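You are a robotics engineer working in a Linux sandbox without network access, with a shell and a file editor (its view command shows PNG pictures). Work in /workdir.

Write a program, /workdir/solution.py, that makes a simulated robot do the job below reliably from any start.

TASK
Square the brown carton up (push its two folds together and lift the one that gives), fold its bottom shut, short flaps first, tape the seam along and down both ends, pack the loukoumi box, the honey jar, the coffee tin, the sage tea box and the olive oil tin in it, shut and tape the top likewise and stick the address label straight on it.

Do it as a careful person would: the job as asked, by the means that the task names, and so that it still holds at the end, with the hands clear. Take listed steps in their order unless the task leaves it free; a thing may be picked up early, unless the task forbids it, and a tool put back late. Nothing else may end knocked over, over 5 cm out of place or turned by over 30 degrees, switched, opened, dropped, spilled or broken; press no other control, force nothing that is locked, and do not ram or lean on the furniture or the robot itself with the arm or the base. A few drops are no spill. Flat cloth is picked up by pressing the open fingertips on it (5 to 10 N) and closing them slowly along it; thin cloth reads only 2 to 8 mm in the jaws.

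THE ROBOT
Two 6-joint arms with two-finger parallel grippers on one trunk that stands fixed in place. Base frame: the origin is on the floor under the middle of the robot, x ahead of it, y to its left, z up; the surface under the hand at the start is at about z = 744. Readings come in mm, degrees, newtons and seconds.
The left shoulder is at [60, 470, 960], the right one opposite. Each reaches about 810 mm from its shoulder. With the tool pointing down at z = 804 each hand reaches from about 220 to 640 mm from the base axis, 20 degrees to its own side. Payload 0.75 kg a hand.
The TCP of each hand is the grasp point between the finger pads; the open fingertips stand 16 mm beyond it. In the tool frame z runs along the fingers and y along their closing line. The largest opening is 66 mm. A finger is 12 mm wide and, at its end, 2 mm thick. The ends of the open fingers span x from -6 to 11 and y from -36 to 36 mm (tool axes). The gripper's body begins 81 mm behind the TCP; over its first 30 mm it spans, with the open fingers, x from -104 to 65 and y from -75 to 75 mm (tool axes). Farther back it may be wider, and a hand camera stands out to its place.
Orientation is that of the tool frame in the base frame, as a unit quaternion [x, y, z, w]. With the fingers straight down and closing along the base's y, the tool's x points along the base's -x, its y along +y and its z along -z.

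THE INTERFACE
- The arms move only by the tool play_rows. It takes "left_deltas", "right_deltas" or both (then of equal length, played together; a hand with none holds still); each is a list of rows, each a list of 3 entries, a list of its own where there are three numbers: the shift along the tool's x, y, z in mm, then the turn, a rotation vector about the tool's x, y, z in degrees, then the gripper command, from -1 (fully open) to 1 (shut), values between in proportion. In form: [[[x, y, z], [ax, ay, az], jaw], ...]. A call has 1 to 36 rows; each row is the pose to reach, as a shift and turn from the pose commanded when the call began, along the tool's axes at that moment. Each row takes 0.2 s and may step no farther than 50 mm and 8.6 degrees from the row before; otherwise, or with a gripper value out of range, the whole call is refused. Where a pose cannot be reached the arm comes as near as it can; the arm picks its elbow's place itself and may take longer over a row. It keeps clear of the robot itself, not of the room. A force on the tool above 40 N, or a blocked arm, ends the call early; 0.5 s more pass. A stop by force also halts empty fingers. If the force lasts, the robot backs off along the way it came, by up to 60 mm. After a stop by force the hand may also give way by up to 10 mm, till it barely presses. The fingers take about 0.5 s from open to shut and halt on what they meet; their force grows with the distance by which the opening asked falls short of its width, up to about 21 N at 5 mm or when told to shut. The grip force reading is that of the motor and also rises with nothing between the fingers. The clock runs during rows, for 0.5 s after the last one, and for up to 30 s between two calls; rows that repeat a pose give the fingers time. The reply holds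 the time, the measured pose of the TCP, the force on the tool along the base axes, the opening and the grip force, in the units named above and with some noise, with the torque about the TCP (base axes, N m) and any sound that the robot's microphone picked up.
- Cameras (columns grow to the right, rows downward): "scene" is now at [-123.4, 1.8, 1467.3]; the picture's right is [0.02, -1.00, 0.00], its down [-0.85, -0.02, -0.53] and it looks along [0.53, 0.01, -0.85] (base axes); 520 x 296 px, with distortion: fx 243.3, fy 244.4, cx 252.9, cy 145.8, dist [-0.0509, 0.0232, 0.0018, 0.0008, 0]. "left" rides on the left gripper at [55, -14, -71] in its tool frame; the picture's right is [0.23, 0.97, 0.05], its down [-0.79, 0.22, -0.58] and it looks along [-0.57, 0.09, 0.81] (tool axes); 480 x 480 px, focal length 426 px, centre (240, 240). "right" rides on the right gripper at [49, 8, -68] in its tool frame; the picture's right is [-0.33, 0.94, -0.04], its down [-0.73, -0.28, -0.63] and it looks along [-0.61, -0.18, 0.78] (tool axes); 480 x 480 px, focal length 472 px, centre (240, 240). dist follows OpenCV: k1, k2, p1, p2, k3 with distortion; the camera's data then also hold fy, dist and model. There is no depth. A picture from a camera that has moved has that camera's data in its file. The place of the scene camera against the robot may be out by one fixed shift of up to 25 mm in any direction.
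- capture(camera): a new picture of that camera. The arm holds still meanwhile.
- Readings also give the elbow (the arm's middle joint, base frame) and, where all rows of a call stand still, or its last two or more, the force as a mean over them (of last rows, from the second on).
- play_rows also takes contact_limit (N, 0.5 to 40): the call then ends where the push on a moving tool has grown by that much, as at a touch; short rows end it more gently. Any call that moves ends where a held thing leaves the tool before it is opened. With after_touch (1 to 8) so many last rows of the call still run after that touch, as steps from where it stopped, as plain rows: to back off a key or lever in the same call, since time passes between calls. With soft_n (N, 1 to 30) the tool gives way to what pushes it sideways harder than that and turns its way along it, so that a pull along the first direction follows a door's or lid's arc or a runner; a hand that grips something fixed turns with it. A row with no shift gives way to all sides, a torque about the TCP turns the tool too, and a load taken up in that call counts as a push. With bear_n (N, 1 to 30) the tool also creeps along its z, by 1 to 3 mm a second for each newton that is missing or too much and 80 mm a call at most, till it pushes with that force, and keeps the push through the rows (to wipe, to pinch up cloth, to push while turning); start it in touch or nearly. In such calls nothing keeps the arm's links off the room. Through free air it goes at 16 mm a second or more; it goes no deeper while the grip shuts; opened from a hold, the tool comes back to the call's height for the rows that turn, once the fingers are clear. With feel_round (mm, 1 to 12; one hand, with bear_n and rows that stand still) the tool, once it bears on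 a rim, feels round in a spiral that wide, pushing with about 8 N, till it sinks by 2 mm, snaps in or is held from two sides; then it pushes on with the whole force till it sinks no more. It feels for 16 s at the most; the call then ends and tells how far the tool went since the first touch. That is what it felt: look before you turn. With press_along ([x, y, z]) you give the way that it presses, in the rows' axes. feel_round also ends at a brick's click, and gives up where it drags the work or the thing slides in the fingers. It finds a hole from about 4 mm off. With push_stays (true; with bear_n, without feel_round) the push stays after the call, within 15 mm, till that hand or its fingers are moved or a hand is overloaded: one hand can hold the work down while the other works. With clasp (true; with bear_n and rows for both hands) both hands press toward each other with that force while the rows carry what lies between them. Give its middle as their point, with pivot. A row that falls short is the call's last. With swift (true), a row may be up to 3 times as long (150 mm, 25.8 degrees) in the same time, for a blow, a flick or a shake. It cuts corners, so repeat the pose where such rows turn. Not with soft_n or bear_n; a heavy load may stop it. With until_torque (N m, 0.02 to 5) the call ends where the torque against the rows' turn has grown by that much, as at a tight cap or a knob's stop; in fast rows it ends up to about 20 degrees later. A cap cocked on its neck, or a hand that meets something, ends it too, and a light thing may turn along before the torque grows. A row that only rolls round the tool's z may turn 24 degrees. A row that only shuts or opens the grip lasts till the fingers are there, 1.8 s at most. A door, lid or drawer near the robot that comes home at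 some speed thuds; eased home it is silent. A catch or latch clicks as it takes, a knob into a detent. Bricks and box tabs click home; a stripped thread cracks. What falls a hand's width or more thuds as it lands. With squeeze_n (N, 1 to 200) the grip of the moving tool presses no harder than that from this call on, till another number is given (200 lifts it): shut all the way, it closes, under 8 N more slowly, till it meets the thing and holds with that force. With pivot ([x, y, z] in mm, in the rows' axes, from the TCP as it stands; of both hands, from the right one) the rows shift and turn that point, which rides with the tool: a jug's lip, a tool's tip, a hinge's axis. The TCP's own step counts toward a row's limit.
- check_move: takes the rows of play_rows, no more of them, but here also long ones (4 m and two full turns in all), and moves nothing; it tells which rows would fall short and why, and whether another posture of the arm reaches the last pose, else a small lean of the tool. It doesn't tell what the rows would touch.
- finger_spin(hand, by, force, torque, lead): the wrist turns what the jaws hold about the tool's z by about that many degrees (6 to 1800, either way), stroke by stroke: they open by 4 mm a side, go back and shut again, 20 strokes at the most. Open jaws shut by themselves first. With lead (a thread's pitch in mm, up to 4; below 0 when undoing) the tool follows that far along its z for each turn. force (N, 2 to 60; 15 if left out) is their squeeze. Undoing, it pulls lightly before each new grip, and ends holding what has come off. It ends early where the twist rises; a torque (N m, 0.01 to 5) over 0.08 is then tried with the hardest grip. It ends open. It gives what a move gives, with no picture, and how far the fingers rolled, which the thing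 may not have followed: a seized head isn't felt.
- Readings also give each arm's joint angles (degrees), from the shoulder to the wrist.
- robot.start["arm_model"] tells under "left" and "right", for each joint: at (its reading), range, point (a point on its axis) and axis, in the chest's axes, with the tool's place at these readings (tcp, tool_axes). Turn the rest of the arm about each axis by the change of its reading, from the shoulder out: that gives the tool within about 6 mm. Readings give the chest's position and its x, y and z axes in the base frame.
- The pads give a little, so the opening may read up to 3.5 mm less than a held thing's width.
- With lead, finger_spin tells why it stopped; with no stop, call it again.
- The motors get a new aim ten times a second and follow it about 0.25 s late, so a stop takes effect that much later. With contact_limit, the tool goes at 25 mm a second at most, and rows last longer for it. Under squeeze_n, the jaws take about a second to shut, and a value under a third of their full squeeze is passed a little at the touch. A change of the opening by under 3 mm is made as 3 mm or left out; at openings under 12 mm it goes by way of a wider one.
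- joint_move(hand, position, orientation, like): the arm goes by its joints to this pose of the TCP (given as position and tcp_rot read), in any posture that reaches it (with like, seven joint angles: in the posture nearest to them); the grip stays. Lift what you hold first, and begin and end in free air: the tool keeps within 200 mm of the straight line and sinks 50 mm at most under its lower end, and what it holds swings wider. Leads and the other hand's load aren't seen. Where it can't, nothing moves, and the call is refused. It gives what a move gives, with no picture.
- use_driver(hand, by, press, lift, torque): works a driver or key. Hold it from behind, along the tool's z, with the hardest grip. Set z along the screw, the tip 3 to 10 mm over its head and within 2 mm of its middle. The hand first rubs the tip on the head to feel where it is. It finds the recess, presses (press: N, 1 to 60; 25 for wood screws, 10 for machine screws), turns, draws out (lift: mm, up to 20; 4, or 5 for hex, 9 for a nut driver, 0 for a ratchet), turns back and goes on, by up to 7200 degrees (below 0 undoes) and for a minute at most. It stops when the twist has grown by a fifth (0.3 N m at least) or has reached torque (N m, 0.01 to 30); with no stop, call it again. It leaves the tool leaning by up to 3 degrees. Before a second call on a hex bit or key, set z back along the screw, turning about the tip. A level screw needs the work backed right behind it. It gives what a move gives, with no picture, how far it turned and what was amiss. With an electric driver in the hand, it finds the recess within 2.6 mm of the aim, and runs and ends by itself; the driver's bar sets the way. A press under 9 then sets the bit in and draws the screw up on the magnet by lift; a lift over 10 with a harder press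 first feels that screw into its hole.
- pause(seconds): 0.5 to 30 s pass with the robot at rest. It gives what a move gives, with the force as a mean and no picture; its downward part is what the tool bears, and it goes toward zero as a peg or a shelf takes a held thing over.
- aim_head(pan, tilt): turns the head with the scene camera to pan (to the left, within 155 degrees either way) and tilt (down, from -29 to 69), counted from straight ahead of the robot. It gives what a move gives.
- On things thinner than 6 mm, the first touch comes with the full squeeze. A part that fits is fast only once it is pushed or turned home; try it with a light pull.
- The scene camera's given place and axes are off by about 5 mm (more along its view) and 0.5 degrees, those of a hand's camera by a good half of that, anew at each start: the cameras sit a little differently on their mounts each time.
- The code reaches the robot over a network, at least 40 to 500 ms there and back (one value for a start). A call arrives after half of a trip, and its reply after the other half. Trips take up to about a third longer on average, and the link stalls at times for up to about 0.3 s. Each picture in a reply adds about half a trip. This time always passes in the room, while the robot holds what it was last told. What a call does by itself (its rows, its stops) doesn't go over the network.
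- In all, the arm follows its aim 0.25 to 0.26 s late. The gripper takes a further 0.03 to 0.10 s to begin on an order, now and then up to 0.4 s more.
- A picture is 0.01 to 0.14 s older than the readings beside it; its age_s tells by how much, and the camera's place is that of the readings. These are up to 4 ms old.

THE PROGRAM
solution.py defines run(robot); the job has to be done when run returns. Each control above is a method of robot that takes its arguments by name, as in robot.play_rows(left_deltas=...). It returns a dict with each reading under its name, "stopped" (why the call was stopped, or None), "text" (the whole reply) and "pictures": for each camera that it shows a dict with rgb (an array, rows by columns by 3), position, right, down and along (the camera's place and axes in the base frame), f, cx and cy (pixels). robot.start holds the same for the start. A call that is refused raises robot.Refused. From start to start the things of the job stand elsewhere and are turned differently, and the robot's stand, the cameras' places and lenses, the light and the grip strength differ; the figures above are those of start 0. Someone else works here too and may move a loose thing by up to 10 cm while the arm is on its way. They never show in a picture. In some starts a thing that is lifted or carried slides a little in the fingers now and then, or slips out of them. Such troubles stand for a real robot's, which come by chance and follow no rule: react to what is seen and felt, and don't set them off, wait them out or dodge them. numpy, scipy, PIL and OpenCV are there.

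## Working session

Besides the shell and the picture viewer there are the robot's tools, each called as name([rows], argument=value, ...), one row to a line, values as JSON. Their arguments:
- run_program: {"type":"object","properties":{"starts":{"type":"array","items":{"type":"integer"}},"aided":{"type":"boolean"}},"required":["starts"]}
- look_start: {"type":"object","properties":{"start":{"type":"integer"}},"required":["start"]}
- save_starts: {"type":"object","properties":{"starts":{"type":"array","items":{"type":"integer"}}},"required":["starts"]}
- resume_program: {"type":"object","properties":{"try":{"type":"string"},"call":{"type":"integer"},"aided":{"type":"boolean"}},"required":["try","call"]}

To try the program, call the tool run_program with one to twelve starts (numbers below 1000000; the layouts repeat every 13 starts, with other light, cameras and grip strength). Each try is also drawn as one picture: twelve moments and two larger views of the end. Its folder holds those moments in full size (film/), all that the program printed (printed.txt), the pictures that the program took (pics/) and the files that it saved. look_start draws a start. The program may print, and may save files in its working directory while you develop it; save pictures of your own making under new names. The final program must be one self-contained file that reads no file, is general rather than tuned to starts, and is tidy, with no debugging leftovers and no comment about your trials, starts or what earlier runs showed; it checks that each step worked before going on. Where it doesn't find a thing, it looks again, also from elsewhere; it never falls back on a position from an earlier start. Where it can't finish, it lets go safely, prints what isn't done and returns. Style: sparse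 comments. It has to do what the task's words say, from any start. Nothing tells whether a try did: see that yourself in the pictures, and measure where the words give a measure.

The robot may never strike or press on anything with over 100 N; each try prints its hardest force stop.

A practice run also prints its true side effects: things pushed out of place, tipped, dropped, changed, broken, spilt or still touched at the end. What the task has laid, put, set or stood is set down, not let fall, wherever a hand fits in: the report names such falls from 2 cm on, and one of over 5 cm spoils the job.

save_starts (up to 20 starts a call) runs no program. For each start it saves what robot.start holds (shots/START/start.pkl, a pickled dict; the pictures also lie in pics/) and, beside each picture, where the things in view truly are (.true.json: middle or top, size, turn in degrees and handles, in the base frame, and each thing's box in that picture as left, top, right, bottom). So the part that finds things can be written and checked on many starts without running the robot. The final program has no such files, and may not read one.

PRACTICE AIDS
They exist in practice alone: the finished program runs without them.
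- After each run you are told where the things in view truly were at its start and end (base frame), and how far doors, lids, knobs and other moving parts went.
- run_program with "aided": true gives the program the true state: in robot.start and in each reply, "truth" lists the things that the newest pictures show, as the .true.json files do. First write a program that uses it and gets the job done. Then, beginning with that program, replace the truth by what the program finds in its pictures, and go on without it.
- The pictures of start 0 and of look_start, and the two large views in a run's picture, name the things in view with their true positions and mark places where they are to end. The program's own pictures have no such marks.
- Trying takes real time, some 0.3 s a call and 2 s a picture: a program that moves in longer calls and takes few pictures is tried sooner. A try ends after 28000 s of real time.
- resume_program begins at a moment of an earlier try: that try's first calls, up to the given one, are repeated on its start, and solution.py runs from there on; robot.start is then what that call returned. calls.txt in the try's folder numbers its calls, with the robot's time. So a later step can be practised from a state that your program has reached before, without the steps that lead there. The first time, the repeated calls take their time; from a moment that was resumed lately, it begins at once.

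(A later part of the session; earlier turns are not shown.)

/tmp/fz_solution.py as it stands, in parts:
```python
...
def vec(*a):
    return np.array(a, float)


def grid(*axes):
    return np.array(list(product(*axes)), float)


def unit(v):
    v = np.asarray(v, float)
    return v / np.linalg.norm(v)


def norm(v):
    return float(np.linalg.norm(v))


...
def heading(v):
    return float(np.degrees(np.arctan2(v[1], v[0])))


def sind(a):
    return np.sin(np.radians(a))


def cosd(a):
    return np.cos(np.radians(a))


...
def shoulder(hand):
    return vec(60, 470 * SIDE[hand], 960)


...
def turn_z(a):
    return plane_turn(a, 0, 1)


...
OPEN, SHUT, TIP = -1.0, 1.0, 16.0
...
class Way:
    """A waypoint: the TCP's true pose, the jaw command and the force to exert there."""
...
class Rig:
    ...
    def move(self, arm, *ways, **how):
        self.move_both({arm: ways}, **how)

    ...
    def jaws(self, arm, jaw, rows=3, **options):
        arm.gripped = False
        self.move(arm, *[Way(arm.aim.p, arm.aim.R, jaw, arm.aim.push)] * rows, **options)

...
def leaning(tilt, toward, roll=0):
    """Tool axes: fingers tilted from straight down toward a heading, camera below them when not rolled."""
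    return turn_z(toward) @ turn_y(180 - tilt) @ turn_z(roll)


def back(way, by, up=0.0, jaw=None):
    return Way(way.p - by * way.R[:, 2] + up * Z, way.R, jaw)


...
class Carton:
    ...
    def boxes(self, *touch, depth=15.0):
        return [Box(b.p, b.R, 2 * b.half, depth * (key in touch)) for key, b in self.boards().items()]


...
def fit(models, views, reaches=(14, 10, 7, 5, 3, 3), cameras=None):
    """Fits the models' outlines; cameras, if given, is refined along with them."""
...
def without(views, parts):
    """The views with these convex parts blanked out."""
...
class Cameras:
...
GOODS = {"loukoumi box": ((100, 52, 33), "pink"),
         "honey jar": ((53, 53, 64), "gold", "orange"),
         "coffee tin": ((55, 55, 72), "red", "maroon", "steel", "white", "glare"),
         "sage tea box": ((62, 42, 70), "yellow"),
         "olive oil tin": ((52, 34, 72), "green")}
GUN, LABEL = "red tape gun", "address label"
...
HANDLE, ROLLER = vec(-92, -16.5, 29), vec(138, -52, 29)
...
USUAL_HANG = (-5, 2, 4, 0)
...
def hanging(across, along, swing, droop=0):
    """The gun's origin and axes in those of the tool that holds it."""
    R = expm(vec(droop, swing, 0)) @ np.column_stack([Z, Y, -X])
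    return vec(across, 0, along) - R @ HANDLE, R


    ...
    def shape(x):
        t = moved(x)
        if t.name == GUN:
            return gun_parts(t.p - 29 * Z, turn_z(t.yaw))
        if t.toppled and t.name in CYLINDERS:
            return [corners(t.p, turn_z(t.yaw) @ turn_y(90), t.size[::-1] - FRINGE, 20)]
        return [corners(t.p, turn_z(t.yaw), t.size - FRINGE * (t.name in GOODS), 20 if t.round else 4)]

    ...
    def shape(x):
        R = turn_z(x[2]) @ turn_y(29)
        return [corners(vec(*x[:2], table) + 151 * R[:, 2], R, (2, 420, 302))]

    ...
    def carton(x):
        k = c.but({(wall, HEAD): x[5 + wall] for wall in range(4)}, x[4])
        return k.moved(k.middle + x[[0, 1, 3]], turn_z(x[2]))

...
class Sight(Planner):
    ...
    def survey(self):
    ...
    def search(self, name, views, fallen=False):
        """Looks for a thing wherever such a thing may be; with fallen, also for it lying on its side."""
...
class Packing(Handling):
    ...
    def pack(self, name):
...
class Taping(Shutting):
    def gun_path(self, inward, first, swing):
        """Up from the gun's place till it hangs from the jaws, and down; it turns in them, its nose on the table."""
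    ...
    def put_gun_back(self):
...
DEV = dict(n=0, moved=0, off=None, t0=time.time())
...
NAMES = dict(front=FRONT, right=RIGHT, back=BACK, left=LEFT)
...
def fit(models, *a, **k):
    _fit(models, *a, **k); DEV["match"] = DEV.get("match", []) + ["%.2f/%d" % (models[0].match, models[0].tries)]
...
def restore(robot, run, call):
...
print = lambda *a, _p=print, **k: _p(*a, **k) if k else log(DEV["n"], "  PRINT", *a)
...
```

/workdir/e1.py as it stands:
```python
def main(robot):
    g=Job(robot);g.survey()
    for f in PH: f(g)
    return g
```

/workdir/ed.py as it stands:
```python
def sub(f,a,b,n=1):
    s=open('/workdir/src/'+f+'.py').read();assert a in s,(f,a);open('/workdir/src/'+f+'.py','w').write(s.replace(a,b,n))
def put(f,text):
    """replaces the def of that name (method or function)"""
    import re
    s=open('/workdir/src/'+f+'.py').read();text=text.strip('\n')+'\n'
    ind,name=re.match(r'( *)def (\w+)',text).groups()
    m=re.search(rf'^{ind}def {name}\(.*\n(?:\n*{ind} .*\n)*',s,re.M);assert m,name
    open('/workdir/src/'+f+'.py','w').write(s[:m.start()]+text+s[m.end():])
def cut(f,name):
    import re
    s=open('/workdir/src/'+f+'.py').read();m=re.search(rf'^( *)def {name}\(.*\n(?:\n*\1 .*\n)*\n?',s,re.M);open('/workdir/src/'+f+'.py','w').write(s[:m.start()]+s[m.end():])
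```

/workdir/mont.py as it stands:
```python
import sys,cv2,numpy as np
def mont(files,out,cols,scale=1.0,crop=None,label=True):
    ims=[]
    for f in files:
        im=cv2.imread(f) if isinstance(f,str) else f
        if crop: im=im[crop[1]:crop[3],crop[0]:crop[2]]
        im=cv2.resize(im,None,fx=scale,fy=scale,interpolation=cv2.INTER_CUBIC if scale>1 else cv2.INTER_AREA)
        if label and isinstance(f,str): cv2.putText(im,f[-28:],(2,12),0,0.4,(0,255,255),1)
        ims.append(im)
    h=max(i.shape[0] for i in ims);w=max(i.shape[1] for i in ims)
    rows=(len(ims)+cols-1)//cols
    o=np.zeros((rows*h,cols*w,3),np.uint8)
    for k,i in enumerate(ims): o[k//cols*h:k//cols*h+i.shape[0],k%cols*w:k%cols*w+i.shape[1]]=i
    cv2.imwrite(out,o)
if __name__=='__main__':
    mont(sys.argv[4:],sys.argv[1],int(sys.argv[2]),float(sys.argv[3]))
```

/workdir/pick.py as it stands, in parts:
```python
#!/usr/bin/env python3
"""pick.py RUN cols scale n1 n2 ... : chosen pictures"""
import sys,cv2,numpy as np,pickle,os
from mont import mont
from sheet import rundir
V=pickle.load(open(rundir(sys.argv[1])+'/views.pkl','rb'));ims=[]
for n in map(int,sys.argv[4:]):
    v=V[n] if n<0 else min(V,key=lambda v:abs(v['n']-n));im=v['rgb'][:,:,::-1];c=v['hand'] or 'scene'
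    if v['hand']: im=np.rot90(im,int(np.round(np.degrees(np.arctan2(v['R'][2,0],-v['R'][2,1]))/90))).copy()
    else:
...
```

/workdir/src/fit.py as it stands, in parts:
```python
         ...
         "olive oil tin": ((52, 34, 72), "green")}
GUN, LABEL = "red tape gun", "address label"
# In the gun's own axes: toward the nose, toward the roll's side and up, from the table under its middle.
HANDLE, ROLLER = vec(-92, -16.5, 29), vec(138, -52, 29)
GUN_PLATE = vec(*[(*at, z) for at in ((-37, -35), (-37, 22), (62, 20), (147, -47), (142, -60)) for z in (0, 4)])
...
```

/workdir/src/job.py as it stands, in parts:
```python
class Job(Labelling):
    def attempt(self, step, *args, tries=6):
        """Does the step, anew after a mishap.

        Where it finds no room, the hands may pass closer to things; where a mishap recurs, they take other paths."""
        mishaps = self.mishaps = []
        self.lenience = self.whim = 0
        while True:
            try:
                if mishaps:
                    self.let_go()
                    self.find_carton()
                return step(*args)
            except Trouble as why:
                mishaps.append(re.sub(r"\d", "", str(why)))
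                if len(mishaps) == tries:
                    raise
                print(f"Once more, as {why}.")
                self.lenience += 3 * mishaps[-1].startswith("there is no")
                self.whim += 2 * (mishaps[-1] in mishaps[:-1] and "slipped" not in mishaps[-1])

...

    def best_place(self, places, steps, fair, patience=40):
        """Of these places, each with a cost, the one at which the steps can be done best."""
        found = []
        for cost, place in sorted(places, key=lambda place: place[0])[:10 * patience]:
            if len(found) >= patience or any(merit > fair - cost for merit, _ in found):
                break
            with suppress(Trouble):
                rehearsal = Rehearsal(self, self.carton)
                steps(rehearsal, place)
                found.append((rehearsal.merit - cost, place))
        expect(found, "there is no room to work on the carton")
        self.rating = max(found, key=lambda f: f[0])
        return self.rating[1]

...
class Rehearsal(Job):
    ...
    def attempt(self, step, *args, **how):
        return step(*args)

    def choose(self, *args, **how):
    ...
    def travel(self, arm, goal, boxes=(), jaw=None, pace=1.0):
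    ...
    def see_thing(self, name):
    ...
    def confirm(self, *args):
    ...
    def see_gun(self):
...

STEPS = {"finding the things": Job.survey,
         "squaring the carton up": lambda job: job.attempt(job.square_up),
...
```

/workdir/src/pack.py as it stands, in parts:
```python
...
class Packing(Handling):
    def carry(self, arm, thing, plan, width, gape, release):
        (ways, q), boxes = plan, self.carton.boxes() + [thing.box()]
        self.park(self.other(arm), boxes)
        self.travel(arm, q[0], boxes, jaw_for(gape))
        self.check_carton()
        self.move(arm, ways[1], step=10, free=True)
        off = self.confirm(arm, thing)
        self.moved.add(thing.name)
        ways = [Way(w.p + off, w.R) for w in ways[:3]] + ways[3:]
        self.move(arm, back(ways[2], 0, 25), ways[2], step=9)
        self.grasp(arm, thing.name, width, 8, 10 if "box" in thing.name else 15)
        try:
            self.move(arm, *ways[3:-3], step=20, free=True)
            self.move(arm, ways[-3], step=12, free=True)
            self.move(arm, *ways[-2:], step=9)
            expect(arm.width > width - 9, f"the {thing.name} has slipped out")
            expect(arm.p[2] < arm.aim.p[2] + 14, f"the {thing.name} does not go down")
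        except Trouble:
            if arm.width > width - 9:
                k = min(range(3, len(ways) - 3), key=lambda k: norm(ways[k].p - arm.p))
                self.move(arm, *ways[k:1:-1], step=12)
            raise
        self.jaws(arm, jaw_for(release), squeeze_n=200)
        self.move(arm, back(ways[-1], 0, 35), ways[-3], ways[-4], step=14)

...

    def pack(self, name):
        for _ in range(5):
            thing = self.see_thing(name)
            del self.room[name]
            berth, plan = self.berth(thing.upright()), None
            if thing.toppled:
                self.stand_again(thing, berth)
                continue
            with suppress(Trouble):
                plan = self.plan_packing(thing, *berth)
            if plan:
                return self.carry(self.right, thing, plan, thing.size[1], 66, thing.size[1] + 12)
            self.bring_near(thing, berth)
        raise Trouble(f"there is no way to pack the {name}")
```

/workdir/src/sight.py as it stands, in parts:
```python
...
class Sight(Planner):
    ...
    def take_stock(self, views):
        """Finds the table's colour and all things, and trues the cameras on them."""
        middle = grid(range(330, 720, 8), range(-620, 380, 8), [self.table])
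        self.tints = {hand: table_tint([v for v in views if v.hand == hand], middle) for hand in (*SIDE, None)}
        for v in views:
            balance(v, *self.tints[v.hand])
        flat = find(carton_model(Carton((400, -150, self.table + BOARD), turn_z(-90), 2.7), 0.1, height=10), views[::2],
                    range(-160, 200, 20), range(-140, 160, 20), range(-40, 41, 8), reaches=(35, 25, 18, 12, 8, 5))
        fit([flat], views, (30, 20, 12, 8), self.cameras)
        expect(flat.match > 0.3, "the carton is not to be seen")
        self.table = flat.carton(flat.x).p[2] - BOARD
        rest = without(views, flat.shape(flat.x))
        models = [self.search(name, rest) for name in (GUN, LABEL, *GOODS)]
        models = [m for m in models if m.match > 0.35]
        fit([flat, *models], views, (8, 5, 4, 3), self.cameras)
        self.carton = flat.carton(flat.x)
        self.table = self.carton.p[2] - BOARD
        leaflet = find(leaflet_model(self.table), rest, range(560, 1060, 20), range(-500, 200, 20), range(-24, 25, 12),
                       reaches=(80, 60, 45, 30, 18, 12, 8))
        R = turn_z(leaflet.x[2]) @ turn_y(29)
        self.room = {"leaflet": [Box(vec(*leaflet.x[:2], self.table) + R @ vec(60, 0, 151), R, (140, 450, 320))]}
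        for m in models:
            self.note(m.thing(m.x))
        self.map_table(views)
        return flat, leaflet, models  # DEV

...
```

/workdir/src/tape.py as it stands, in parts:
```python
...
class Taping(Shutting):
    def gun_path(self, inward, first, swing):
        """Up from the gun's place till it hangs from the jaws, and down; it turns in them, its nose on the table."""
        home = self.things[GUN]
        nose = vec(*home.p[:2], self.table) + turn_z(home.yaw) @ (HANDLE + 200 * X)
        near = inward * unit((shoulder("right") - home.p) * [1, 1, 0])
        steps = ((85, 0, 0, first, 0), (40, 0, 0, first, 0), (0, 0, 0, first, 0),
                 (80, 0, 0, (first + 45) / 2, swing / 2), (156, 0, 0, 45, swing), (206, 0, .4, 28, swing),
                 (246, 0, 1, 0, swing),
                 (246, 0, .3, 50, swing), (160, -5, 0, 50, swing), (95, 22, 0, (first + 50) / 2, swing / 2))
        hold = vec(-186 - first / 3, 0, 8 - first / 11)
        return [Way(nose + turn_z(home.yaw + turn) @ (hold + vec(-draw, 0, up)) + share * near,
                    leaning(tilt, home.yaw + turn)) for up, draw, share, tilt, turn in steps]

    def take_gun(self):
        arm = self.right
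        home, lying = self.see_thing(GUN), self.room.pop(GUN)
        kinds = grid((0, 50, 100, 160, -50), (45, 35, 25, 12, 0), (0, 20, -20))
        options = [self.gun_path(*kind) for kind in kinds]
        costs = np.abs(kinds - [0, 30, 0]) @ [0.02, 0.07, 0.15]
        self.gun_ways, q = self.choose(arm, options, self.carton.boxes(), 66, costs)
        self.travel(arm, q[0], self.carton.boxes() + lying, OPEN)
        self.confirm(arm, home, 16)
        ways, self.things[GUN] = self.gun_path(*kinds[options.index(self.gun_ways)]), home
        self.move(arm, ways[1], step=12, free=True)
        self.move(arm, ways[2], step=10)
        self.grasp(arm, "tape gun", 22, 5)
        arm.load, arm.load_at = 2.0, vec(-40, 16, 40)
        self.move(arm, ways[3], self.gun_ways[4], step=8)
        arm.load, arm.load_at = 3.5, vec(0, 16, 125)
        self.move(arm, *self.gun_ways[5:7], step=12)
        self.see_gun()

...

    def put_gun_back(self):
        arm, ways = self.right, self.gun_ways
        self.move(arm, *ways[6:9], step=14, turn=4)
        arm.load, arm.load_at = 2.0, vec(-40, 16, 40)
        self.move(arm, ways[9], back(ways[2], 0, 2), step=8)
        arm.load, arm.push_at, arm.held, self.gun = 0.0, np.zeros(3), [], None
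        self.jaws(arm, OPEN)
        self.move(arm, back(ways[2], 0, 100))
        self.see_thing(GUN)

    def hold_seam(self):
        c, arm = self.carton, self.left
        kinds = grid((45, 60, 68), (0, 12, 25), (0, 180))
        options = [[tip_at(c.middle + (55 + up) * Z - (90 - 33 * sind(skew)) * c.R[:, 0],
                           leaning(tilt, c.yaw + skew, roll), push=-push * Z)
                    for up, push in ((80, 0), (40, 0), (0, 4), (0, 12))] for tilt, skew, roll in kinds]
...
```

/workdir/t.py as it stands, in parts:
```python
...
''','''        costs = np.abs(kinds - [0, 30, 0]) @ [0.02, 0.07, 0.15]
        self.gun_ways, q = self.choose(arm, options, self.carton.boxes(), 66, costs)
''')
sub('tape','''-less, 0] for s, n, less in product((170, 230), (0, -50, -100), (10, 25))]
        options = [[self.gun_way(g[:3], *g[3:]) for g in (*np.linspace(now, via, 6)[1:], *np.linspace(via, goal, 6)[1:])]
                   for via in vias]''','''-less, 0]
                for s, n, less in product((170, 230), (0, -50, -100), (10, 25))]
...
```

View /workdir/v/a.png

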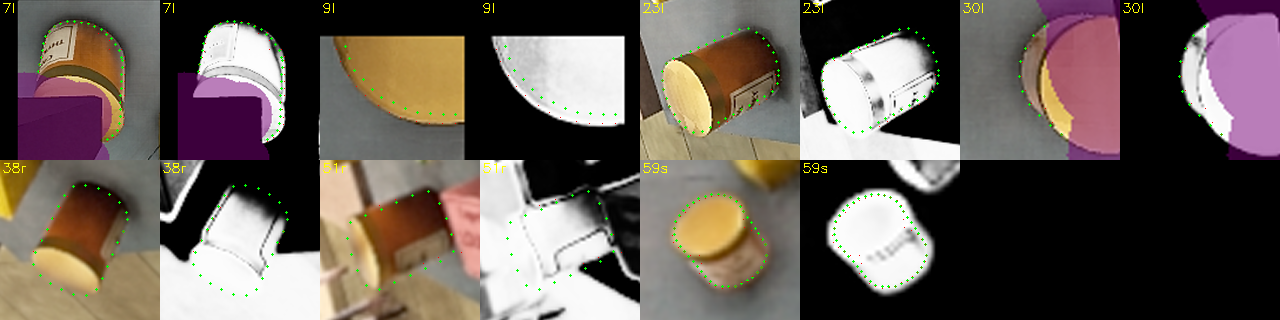

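```bash
cd /workdir && cp -r src src_121 && python3 - <<'E'
from ed import *
sub('sight','''        rest = without(views, flat.shape(flat.x))
        models = [self.search(name, rest) for name in (GUN, LABEL, *GOODS)]
        models = [m for m in models if m.match > 0.35]
        fit([flat, *models], views, (8, 5, 4, 3), self.cameras)
''','''        models, missing = [], NAMES
        for _ in range(2):
            rest = without(views, flat.shape(flat.x))
            found = {name: self.search(name, rest) for name in missing}
            models += [m for m in found.values() if m.match > 0.35]
            missing = [name for name, m in found.items() if m not in models]
            if found:
                fit([flat, *models], views, (8, 5, 4, 3), self.cameras)
'''.replace('NAMES','THINGS'))
sub('fit','''GUN, LABEL = "red tape gun", "address label"
''','''GUN, LABEL = "red tape gun", "address label"
THINGS = (GUN, LABEL, *GOODS)
''')
sub('job','''    def best_place(self''','''    def find_things(self):
        self.survey()
        for name in THINGS:
            if name not in self.things:
                self.attempt(self.seek, name, tries=3)

    def best_place(self''')
sub('job','Job.survey,','Job.find_things,')
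sub('job','''    except Trouble as why:
        print(f"Stopped''','''    except Exception as why:
        print(f"Stopped''')
put('tape','''    def gun_path(self, inward, first, swing):
        """Up from the gun's place till it hangs from the jaws, and down; it turns in them, its nose on the table.

        The jaws cannot hold it out far, so on the way down its nose skims the table as it tilts."""
        home, (p, R) = self.things[GUN], self.gun or hanging(*USUAL_HANG)
        nose = vec(*home.p[:2], self.table) + turn_z(home.yaw) @ (HANDLE + 200 * X)
        near = inward * unit((shoulder("right") - home.p) * [1, 1, 0])
        hold, tip = vec(-186 - first / 3, 0, 8 - first / 11), (p + R @ NOSE)[[2, 0]]
        up = ((85, 0, 0, first, 0), (40, 0, 0, first, 0), (0, 0, 0, first, 0), (80, 0, 0, (first + 45) / 2, swing / 2),
              (156, 0, 0, 45, swing), (206, 0, .4, 28, swing), (246, 0, 1, 0, swing))
        down = [(norm(tip) * cosd(slant) + gap - hold[2], norm(tip) * sind(slant) - 175, share, slant + heading(tip),
                 swing) for slant, gap, share in ((18, 30, .6), (21, 6, .5), (30, 1, .4), (39, -3, .3))]
        return [Way(nose + turn_z(home.yaw + turn) @ (hold + vec(-draw, 0, height)) + share * near,
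                    leaning(tilt, home.yaw + turn))
                for height, draw, share, tilt, turn in (*up, *down, (95, 22, .15, (first + 50) / 2, swing / 2))]
''')
sub('fit','HANDLE, ROLLER = vec(-92, -16.5, 29), vec(138, -52, 29)','HANDLE, ROLLER, NOSE = vec(-92, -16.5, 29), vec(138, -52, 29), vec(151, -52, 0)')
sub('tape','''        self.gun_ways, q = self.choose(arm, options, self.carton.boxes(), 66, costs)
        self.travel(arm, q[0], self.carton.boxes() + lying, OPEN)
        self.confirm(arm, home, 16)
        ways, self.things[GUN] = self.gun_path(*kinds[options.index(self.gun_ways)]), home
''','''        planned, q = self.choose(arm, options, self.carton.boxes(), 66, costs)
        self.gun_hold = kinds[options.index(planned)]
        self.travel(arm, q[0], self.carton.boxes() + lying, OPEN)
        self.confirm(arm, home, 16)
        ways, self.things[GUN] = self.gun_path(*self.gun_hold), home
''')
sub('tape','self.move(arm, ways[3], self.gun_ways[4], step=8)','self.move(arm, ways[3], planned[4], step=8)')
sub('tape','self.move(arm, *self.gun_ways[5:7], step=12)','self.move(arm, *planned[5:7], step=12)')
put('tape','''    def put_gun_back(self):
        arm, nearer = self.right, vec(0, 60, 120, 200)
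        self.move(arm, self.gun_path(*self.gun_hold)[6], step=14, turn=4)
        with suppress(Trouble):
            self.see_gun()
        options = [self.gun_path(*self.gun_hold + by * X)[7:] for by in nearer]
        ways, _ = self.choose(arm, options, costs=0.05 * nearer, room=-np.inf, least=-np.inf, here=True)
        self.move(arm, *ways[:2], step=12, turn=3)
        arm.load, arm.load_at, rest = 2.0, vec(-40, 16, 40), self.gun_path(*self.gun_hold)[2]
        self.move(arm, *ways[2:], back(rest, 0, 2), step=8)
        arm.load, arm.push_at, arm.held, self.gun = 0.0, np.zeros(3), [], None
        self.jaws(arm, OPEN)
        self.move(arm, back(rest, 0, 100))
        self.see_thing(GUN)
''')
E
grep -n "gun_ways" src/*.py ph.py; cat ph.py; grep -n "NOSE\b\|THINGS\b" src/*.py | cut -c1-120
```

```text
PH=list(STEPS.values())[1:]+[Job.let_go]
src/fit.py:249:THINGS = (GUN, LABEL, *GOODS)
src/fit.py:251:HANDLE, ROLLER, NOSE = vec(-92, -16.5, 29), vec(138, -52, 29), vec(151, -52, 0)
src/job.py:41:        for name in THINGS:
src/sight.py:92:        models, missing = [], THINGS
src/tape.py:13:        hold, tip = vec(-186 - first / 3, 0, 8 - first / 11), (p + R @ NOSE)[[2, 0]]
```

```bash
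cd /workdir && python3 - <<'E'
from ed import *
sub('tape','''        down = [(norm(tip) * cosd(slant) + gap - hold[2], norm(tip) * sind(slant) - 175, share, slant + heading(tip),
                 swing) for slant, gap, share in ((18, 30, .6), (21, 6, .5), (30, 1, .4), (39, -3, .3))]
''','''        down = [(norm(tip) * cosd(slant) + gap - (HANDLE + hold)[2], norm(tip) * sind(slant) - 175, share,
                 slant + heading(tip), swing)
                for slant, gap, share in ((18, 30, .6), (21, 6, .5), (30, 1, .4), (39, -3, .3))]
''')
E
sed -i 's/g.survey()/g.find_things()/' e1.py
cat > e2.py <<'E'
def main(robot):
    g=restore(robot,'121_start169',266)
    for a in g.arms:
        a.aim,a.aim_q,a.adrift,a.sent=Way(a.p,a.R,a.aim.jaw),a.true_q,True,a.told
    g.gun_hold=grid((0, 50, 100, 160, -50), (45, 35, 25, 12, 0), (0, 20, -20))[18]
    DEV['slow']=6;DEV['cams']='r'
    g.put_gun_back()
    return g
E
./mk e2.py
```

```text
(no output)
```

resume_program(try="runs/121_start169", call=265, aided=true)

```text
start 169: the program ran to its end; ended at 672 s after 46 calls; force stops 0; side effects: none; picture: runs/123_start169/film.png
truly, at the start (base frame, mm): brown carton middle [462.0, -140.0, 746.0], turned -81.0 degrees; loukoumi box middle [358.0, 102.0, 761.0], turned 27.0 degrees; brown carton inside top [418.0, -147.0, 828.0], turned -81.0 degrees; honey jar middle [561.0, 271.0, 775.0], turned -93.0 degrees; coffee tin middle [426.0, 236.0, 782.0], turned 5.0 degrees; sage tea box middle [335.0, 230.0, 779.0], turned -167.0 degrees; olive oil tin middle [671.0, 144.0, 782.0], turned -80.0 degrees; address label middle [486.0, 102.0, 819.0], turned -76.0 degrees; brown carton left bottom flap middle [370.0, -115.0, 753.0], turned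 to 0.0 degrees (shut 90.0, open 0.0); brown carton front bottom flap middle [372.0, -155.0, 746.0], turned to 0.0 degrees (shut 90.0, open 0.0); brown carton left wall middle [456.0, -101.0, 753.0], turned to 2.0 degrees (shut 90.0, open 0.0); brown carton back bottom flap middle [398.0, -313.0, 756.0], turned to 0.0 degrees (shut 90.0, open 0.0); label feeder middle [511.0, 108.0, 782.0], turned -76.0 degrees; brown carton left top flap middle [542.0, -87.0, 753.0], turned to 0.0 degrees (shut 90.0, open 0.0); brown carton front top flap middle [552.0, -126.0, 746.0], turned to 0.0 degrees (shut 90.0, open 0.0); brown carton back wall middle [488.0, -298.0, 756.0], turned to 178.0 degrees (shut 90.0, open 0.0)
truly, at the end (base frame, mm): loukoumi box middle [358.0, 102.0, 761.0], turned 27.0 degrees; brown carton inside top [439.0, -197.0, 920.0], turned 85.0 degrees; honey jar middle [561.0, 271.0, 775.0], turned -93.0 degrees; coffee tin middle [426.0, 236.0, 782.0], turned 5.0 degrees; sage tea box middle [335.0, 230.0, 779.0], turned -167.0 degrees; olive oil tin middle [671.0, 144.0, 782.0], turned -80.0 degrees; address label middle [486.0, 102.0, 819.0], turned -76.0 degrees; brown carton right bottom flap middle [445.0, -116.0, 923.0], turned to 90.0 degrees (shut 90.0, open 0.0); brown carton right wall middle [449.0, -76.0, 876.0], turned to 89.7 degrees (shut 90.0, open 0.0); red tape gun middle [626.0, -585.0, 773.0], turned 40.0 degrees; brown carton back bottom flap middle [398.0, -193.0, 926.0], turned to 90.3 degrees (shut 90.0, open 0.0); brown carton front bottom flap middle [480.0, -201.0, 926.0], turned to 90.3 degrees (shut 90.0, open 0.0); brown carton back wall middle [357.0, -190.0, 876.0], turned to 90.3 degrees (shut 90.0, open 0.0); brown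 carton right top flap middle [449.0, -76.0, 788.0], turned to 0.0 degrees (shut 90.0, open 0.0); brown carton back top flap middle [358.0, -190.0, 784.0], turned to 0.7 degrees (shut 90.0, open 0.0); label feeder middle [511.0, 108.0, 782.0], turned -76.0 degrees
truly, parts that move: brown carton left bottom flap turns from 90 (shut) to 0 (open) degrees: 0 at the start, 0 to 0 on the way, 0 at the end; brown carton front bottom flap turns from 90 (shut) to 0 (open) degrees: 0 at the start, 0 to 90.3 on the way, 90.3 at the end; brown carton left wall turns from 90 (shut) to 0 (open) degrees: 2 at the start, 2 to 2 on the way, 2 at the end; brown carton back bottom flap turns from 90 (shut) to 0 (open) degrees: 0 at the start, 0 to 90.3 on the way, 90.3 at the end; brown carton left top flap turns from 90 (shut) to 0 (open) degrees: 0 at the start, 0 to 0 on the way, 0 at the end; brown carton front top flap turns from 90 (shut) to 0 (open) degrees: 0 at the start, 0 to 0 on the way, 0 at the end; brown carton back wall turns from 90 (shut) to 0 (open) degrees: 178 at the start, 90.3 to 178 on the way, 90.3 at the end; brown carton right bottom flap turns from 90 (shut) to 0 (open) degrees: 90 at the start, 90 to 90 on the way, 90 at the end
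```

```bash
cd /workdir && ./lg 123:169 | grep -v -e pic -e spy | cut -c1-150;  Z=1.9 python3 pick.py 123:169 5 0.53 -19 -17 -15 -13 -11 -18 -16 -14 -12 -10
```

```text
267 r p [416 -463 1140] e [0 0.2 -0.7] [-0 -0.1 0.3] q [-7 -5 83 16 95 -1] F [0 -1 1] w 22.9
268 r p [450 -530 1101] e [0.2 -1.3 0 ] [0 -0.2 0.1] q [-14 5 77 12 96 -25] F [-10 4 -11] w 22.9
271 r p [484 -593 1062] e [-0.1 0.8 1 ] [-0.2 0.1 0 ] q [-18 16 68 6 96 -46] F [-12 5 -10] w 22.6
274 r p [512 -648 1029] e [-0.4 -0.6 2 ] [-0.2 0 -0.2] q [-21 26 59 0 95 -63] F [-12 5 -7] w 22.3
 G 278 26 -36 241 0.65/164 true 24 -38 241
279 r p [563 -615 1026] e [-0.6 1.3 2.2] [-0.1 -0.1 0.2] q [-22 28 59 15 86 -64] F [-14 6 -8] w 21.7
282 r p [603 -592 1010] e [-1 1.6 -1.5] [0 0.2 0.5] q [-22 30 63 29 74 -69] F [18 -8 -2] w 22.0
285 r p [601 -599 992] e [0 0.6 -1.2] [-0.3 -0.1 0.3] q [-24 29 67 32 70 -74] F [19 -8 -3] w 21.7
288 r p [578 -623 976] e [0.6 0.9 5.8] [-0.6 -0.7 0.6] q [-30 27 79 45 65 -89] F [9 -4 -1] w 21.7
291 r p [558 -648 951] e [1 -1.8 6.9] [-0.5 -1.2 0.1] q [-36 28 87 59 64 -106] F [1 -1 4] w 21.7
294 r p [545 -662 908] e [-0.2 -0.9 4.3] [-0.5 -0.9 0.4] q [-37 31 88 54 62 -107] F [1 -2 3] w 22.0
297 r p [541 -671 865] e [-0 -2.4 3.6] [-0.1 -0.7 0.3] q [-37 35 88 50 58 -107] F [-10 6 2] w 22.0
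300 r p [553 -666 823] e [0.3 -3.2 3.7] [-0 -0.6 -0.2] q [-35 40 86 49 53 -106] F [-10 5 2] w 22.0
303 r p [563 -661 787] e [1.1 -2.9 3.7] [-0.2 -0.7 0.1] q [-33 44 83 47 50 -105] F [-8 4 2] w 21.7
306 r p [564 -659 787] e [2.8 -1.1 4.1] [-0.2 -0.4 -0.2] q [-32 44 83 46 50 -104] F [-4 3 3] w 66.0
309 r p [562 -658 881] e [0.8 0.4 -0.1] [0 -0.1 0.1] q [-32 34 81 40 59 -94] F [1 -0 -6] w 66.0
 T 312 red tape gun 620 -588 776 0.83/87 err -8 0 -1 tilt 0
== 312 end 62s
```

View /workdir/v/a.png

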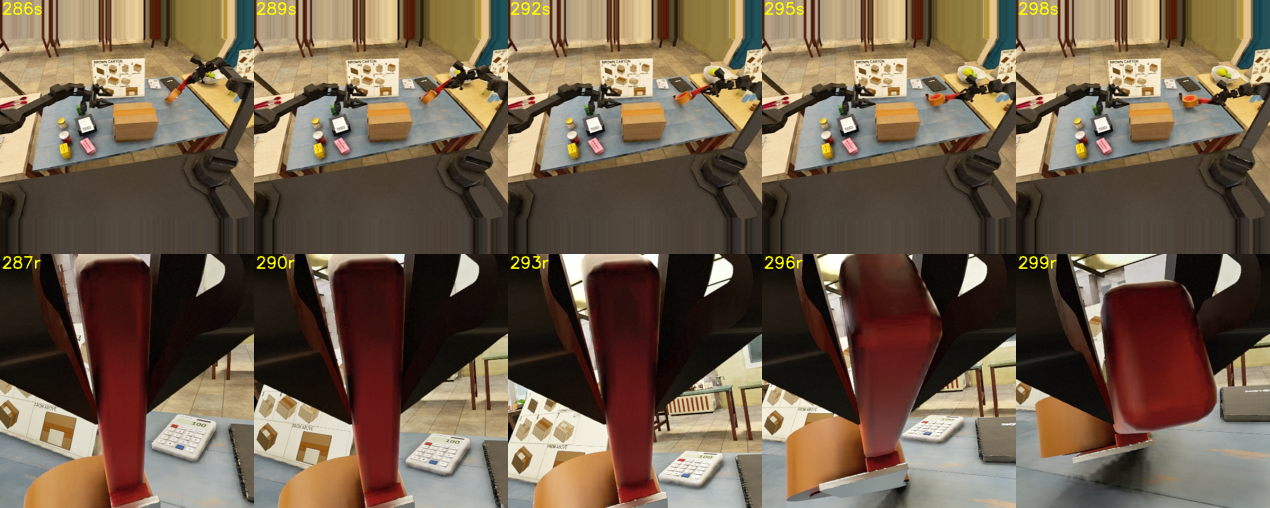

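```bash
cd /workdir && ./lr 121:166 350 390 150 | grep -v -e chose -e " l p" | cut -c1-150 | head -36; ./lr 121:64 70 79 150 | grep -v chose
```

```text
350 r p [506 -294 792] e [2.3 3.3 4.4] F [5 3 -6] w 65.8
351 r p [497 -275 984] e [0.2 1.1 4.2] F [2 1 -7] w 65.8
 in lou(72 19) y72 t0 z5
 C 353 (483 -228 798) y-89 t0 o93 H[0 1 1 0] 0.89/219 err (-4 2 0) y-0.4 o0 H[1 1 0 0]
== 353 pack honey jar 1061s
 T 354 honey jar 488 50 776 0.67/33 err -1 1 0 tilt 0
355 r p [486 50 876] e [-1.9 -0.5 1.4] F [-11 -12 1] w 65.8
 dbg still 91 159 0 0 0
357 r p [486 51 833] e [-1.8 0.6 -1.4] F [0 0 4] w 65.8
 conf 358 0 -2 0 0.85/79 true 1 -1 0
359 r p [488 49 799] e [0.1 0.8 -0.3] F [1 3 3] w 65.8
360 r p [488 49 797] e [-0 0.7 -2.3] F [3 3 4] w 52.6
361 !! stopped in row 6 (right hand):  at 40 N
361 r p [484 43 810] e [41.4 199.5 -193.7] F [4 5 -1] w 52.5
362 r p [484 43 808] e [-0.1 -0.3 -2.5] F [-14 -15 -0] w 52.5
363 !! stopped in row 6 (right hand):  at 40 N
363 r p [481 39 816] e [-6.6 -9.1 16.4] F [5 6 -1] w 52.5
363 TROUBLE pack a move ended early (stopped in row 6 (right hand):  at 40 N
 in lou(72 19) y73 t0 z5
== 364 let_go 1076s
367 r p [480 38 811] e [-0.8 -1.4 -4.5] F [-3 -2 1] w 52.5
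368 r p [480 38 810] e [-1.4 -1.5 -5.5] F [-12 -13 1] w 64.5
369 r p [330 -481 1044] e [0.1 -0.8 4.5] F [8 -0 1] w 64.5
373 r p [430 -434 1066] e [2.4 -0.5 0.8] F [-7 -0 -3] w 64.5
377 r p [331 -480 1039] e [0.8 -0.2 -0.8] F [1 -0 3] w 64.5
 C 378 (486 -229 798) y-88 t0 o93 H[0 0 2 2] 0.85/544 0.68/561 err (-2 0 -1) y0.2 o0 H[1 1 0 nan]
 C 379 (483 -227 798) y-89 t0 o93 H[0 0 2 2] 0.85/252 err (-4 2 -1) y-0.5 o1 H[1 1 0 nan]
== 379 pack honey jar 1113s
== 379 seek honey jar 1113s
 T 385 honey jar 474 25 776 0.64/33 0.75/135 None
386 r p [475 27 877] e [1.3 1.3 3.8] F [-9 -11 2] w 64.5
 dbg still 92 168 0 0 0
388 r p [474 26 835] e [0.7 0.2 1.5] F [1 2 4] w 64.5
 conf 389 -1 0 0 0.91/74 true 0 0 0
390 r p [472 25 798] e [-0.6 -0.2 0 ] F [-0 0 2] w 64.5
70 l p [398 59 756] e [1.8 -3.2 3.1] F [-9 9 9] w 3.0
70 r p [482 -369 752] e [-1.4 0.3 0.1] F [-8 0 4] w 10.5
71 l p [399 58 756] e [2.7 -3.7 5 ] F [-6 6 9] w 3.0
71 r p [482 -369 752] e [-1.1 -0 1.6] F [-8 -2 8] w 10.0
72 r p [482 -369 752] e [-0.8 0.1 3.5] F [-7 -1 11] w 9.8
73 r p [483 -369 752] e [-0.6 -0 5.4] F [-12 -3 16] w 9.5
 dbg table 46 47 10 12 11 11 11 62 40 19 5 -19 -24 -25 -26 -26
74 l p [399 53 758] e [1.6 -3.3 3.4] F [-6 8 4] w 2.9
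74 r p [482 -362 752] e [0.7 -1.7 0.7] F [11 -1 -4] w 10.3
75 l p [400 51 759] e [3.1 -5.1 4.4] F [-6 11 9] w 3.2
75 r p [482 -350 845] e [6.8 -23.2 1.4] F [8 -11 -4] w 9.3
78 TROUBLE see_carton the carton is not as expected
 C 78 (465 -127 791) y-79 t0 o38 H[0 0 0 0] 0.33/272 0.42/239 err (-4 11 1) y-0.2 o36 H[0 0 0 0]
79 l p [397 64 839] e [2.4 -4 4.3] F [1 -0 -6] w 39.9
79 r p [485 -377 833] e [0.1 -1.1 1.4] F [1 -0 -7] w 40.0
```

```bash
cd /workdir && Q=1 ./lr 121:166 354 364 170 | cut -c1-170;  Q=1 ./lr 121:166 385 394 170 | grep -v -e conf -e dbg; Z=1.2 python3 pick.py 121:166 2 1 356 358
```

```text
 T 354 honey jar 488 50 776 0.67/33 err -1 1 0 tilt 0
 chose r 6 of 36 score -14.4 gap 24.1 tilt 33 toward 141 [27 48 70 31 78 -125]
355 r p [486 50 876] e [-1.9 -0.5 1.4] q [48 50 52 11 45 -12] F [-11 -12 1] w 65.8
 dbg still 91 159 0 0 0
357 r p [486 51 833] e [-1.8 0.6 -1.4] q [48 54 53 12 41 -14] F [0 0 4] w 65.8
 conf 358 0 -2 0 0.85/79 true 1 -1 0
359 r p [488 49 799] e [0.1 0.8 -0.3] q [48 57 54 13 36 -15] F [1 3 3] w 65.8
360 r p [488 49 797] e [-0 0.7 -2.3] q [48 57 55 13 36 -15] F [3 3 4] w 52.6
361 !! stopped in row 6 (right hand):  at 40 N
361 r p [484 43 810] e [41.4 199.5 -193.7] q [48 56 53 11 42 -13] F [4 5 -1] w 52.5
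362 r p [484 43 808] e [-0.1 -0.3 -2.5] q [48 56 52 11 42 -13] F [-14 -15 -0] w 52.5
363 !! stopped in row 6 (right hand):  at 40 N
363 r p [481 39 816] e [-6.6 -9.1 16.4] q [48 56 51 10 47 -11] F [5 6 -1] w 52.5
363 TROUBLE pack a move ended early (stopped in row 6 (right hand):  at 40 N
 in lou(72 19) y73 t0 z5
== 364 let_go 1076s
385 l p [332 481 1040] e [1.9 1.2 0.5] q [-4 -17 112 3 84 -3] F [8 1 2] w 65.8
 T 385 honey jar 474 25 776 0.64/33 0.75/135 None
 chose r 6 of 36 score -2.8 gap 15.5 tilt 37 toward 141 [26 50 69 34 81 -126]
386 r p [475 27 877] e [1.3 1.3 3.8] q [47 42 69 16 32 -18] F [-9 -11 2] w 64.5
388 r p [474 26 835] e [0.7 0.2 1.5] q [47 46 71 18 27 -20] F [1 2 4] w 64.5
390 r p [472 25 798] e [-0.6 -0.2 0 ] q [47 49 72 21 23 -24] F [-0 0 2] w 64.5
391 r p [473 24 797] e [-0.1 -1.1 -0.9] q [47 49 72 20 23 -22] F [-7 -7 5] w 52.5
392 r p [444 -156 1001] e [1.4 0.4 -2.4] q [26 38 51 37 104 -106] F [-17 -9 -6] w 52.5
393 r p [442 -157 881] e [-0.6 -0.7 1.7] q [26 43 67 36 88 -118] F [1 1 1] w 52.5
394 r p [441 -157 805] e [-2.1 -1.2 0.6] q [26 50 69 36 80 -123] F [-9 -6 5] w 52.5
```

View /workdir/v/a.png

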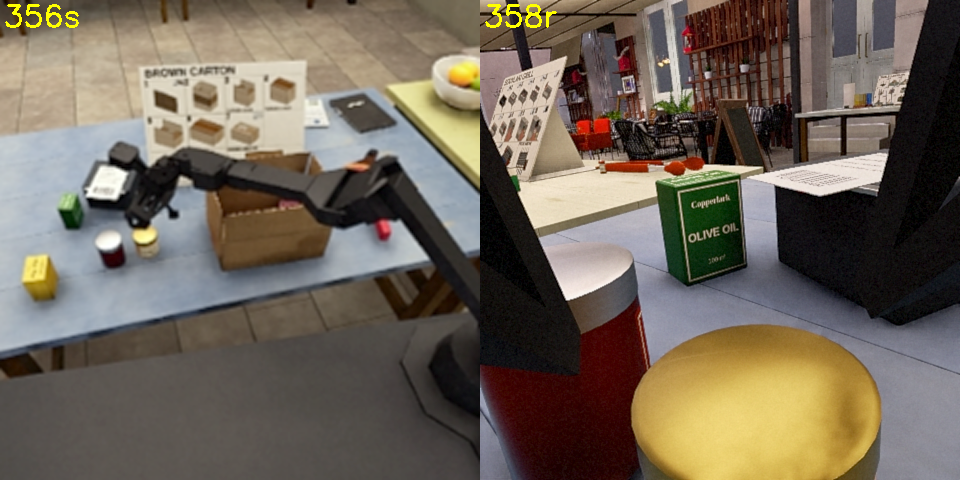

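```bash
cd /workdir && grep -h -E "chose r [0-9]+ of (36|4) score" runs/1{12,15,19,21}_*/log.txt | awk '{print int($7)}' | sort -n | uniq -c | tr '\n' ';'; echo; grep -n "def dev_choose" -A7 src/dev.py | cut -c1-250; grep -h "at 40 N" runs/1[012]*/log.txt | grep TROUBLE | awk '{print $3}' | sort | uniq -c
```

```text
      3 -14;      1 -13;      2 -9;      1 -8;      4 -6;      3 -5;      6 -4;     13 -3;    105 -2;      6 -1;
141:def dev_choose(self, arm, options, *a, **k):
142-    w, q = _choose(self, arm, options, *a, **k); z = w[-1].R[:, 2]
143-    if real(self): DEV[tuple(q[0])] = ("   chose", arm.name[0], options.index(w), "of", len(options), "score %.1f gap %.1f" % self.rating, "tilt %.0f toward %.0f" % (np.degrees(np.arccos(min(1, -z[2]))), heading(z)), q[-1].round())
144-    return w, q
145-def dev_travel(self, arm, goal, *a, **k):
146-    if tuple(goal) in DEV: log(*DEV.pop(tuple(goal)))
147-    _travel(self, arm, goal, *a, **k)
148-Planner.choose, Planner.travel = dev_choose, dev_travel
      1 drag
      1 draw_out
      6 fold_flaps
      4 fold_left_flap
      1 pack
```

```bash
cd /workdir && python3 - <<'E'
from ed import *
sub('pack','''                self.move(arm, *ways[k:1:-1], step=12)''','''                self.move(arm, *ways[k - (k == 3):1:-1], step=12)''')
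sub('pack','''    def pack(self, name):
        for _ in range(5):
''','''    def pack(self, name):
        """What the right hand can reach only at a stretch is brought nearer first."""
        for handled in range(5):
''')
sub('pack','''            if plan:
''','''            if plan and (handled or self.lenience or self.rating[0] > -7):
''')
E
./mk e1.py; ./fuzz 42 43 44 45 46 47; for k in 42 43 44 45 46 47; do tail -n1 /tmp/dryf$k/log.txt | cut -c1-100; done
```

```text
42  ::  FAIL find_things > dry_survey > at AttributeError: 'Thing' object has no attribute 'toppled'
43  ::  FAIL find_things > dry_survey > at AttributeError: 'Thing' object has no attribute 'toppled'
44  ::  FAIL find_things > dry_survey > at AttributeError: 'Thing' object has no attribute 'toppled'
45  ::  FAIL find_things > dry_survey > at AttributeError: 'Thing' object has no attribute 'toppled'
46  ::  FAIL find_things > dry_survey > at AttributeError: 'Thing' object has no attribute 'toppled'
47  ::  FAIL find_things > dry_survey > at AttributeError: 'Thing' object has no attribute 'toppled'
FAIL find_things > dry_survey > at AttributeError: 'Thing' object has no attribute 'toppled'
FAIL find_things > dry_survey > at AttributeError: 'Thing' object has no attribute 'toppled'
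FAIL find_things > dry_survey > at AttributeError: 'Thing' object has no attribute 'toppled'
FAIL find_things > dry_survey > at AttributeError: 'Thing' object has no attribute 'toppled'
FAIL find_things > dry_survey > at AttributeError: 'Thing' object has no attribute 'toppled'
FAIL find_things > dry_survey > at AttributeError: 'Thing' object has no attribute 'toppled'
```

```bash
cd /workdir && python3 - <<'E'
import glob,pickle
F=[f for f in sorted(glob.glob('/workdir/runs/11[59]_*/states.pkl')+glob.glob('/workdir/runs/121_*/states.pkl')) if 61 in pickle.load(open(f,'rb')) and '165' not in f]
open('cal/fuzz.txt','w').write('\n'.join(F));print(len(F))
E
./fuzz 42 43 44 45 46 47; for k in 42 43 44 45 46 47; do tail -n1 /tmp/dryf$k/log.txt | cut -c1-100; done
```

```text
23
== 372 end 145s
== 377 end 138s
== 361 end 95s
== 374 end 110s
== 360 end 81s
== 357 end 108s
```

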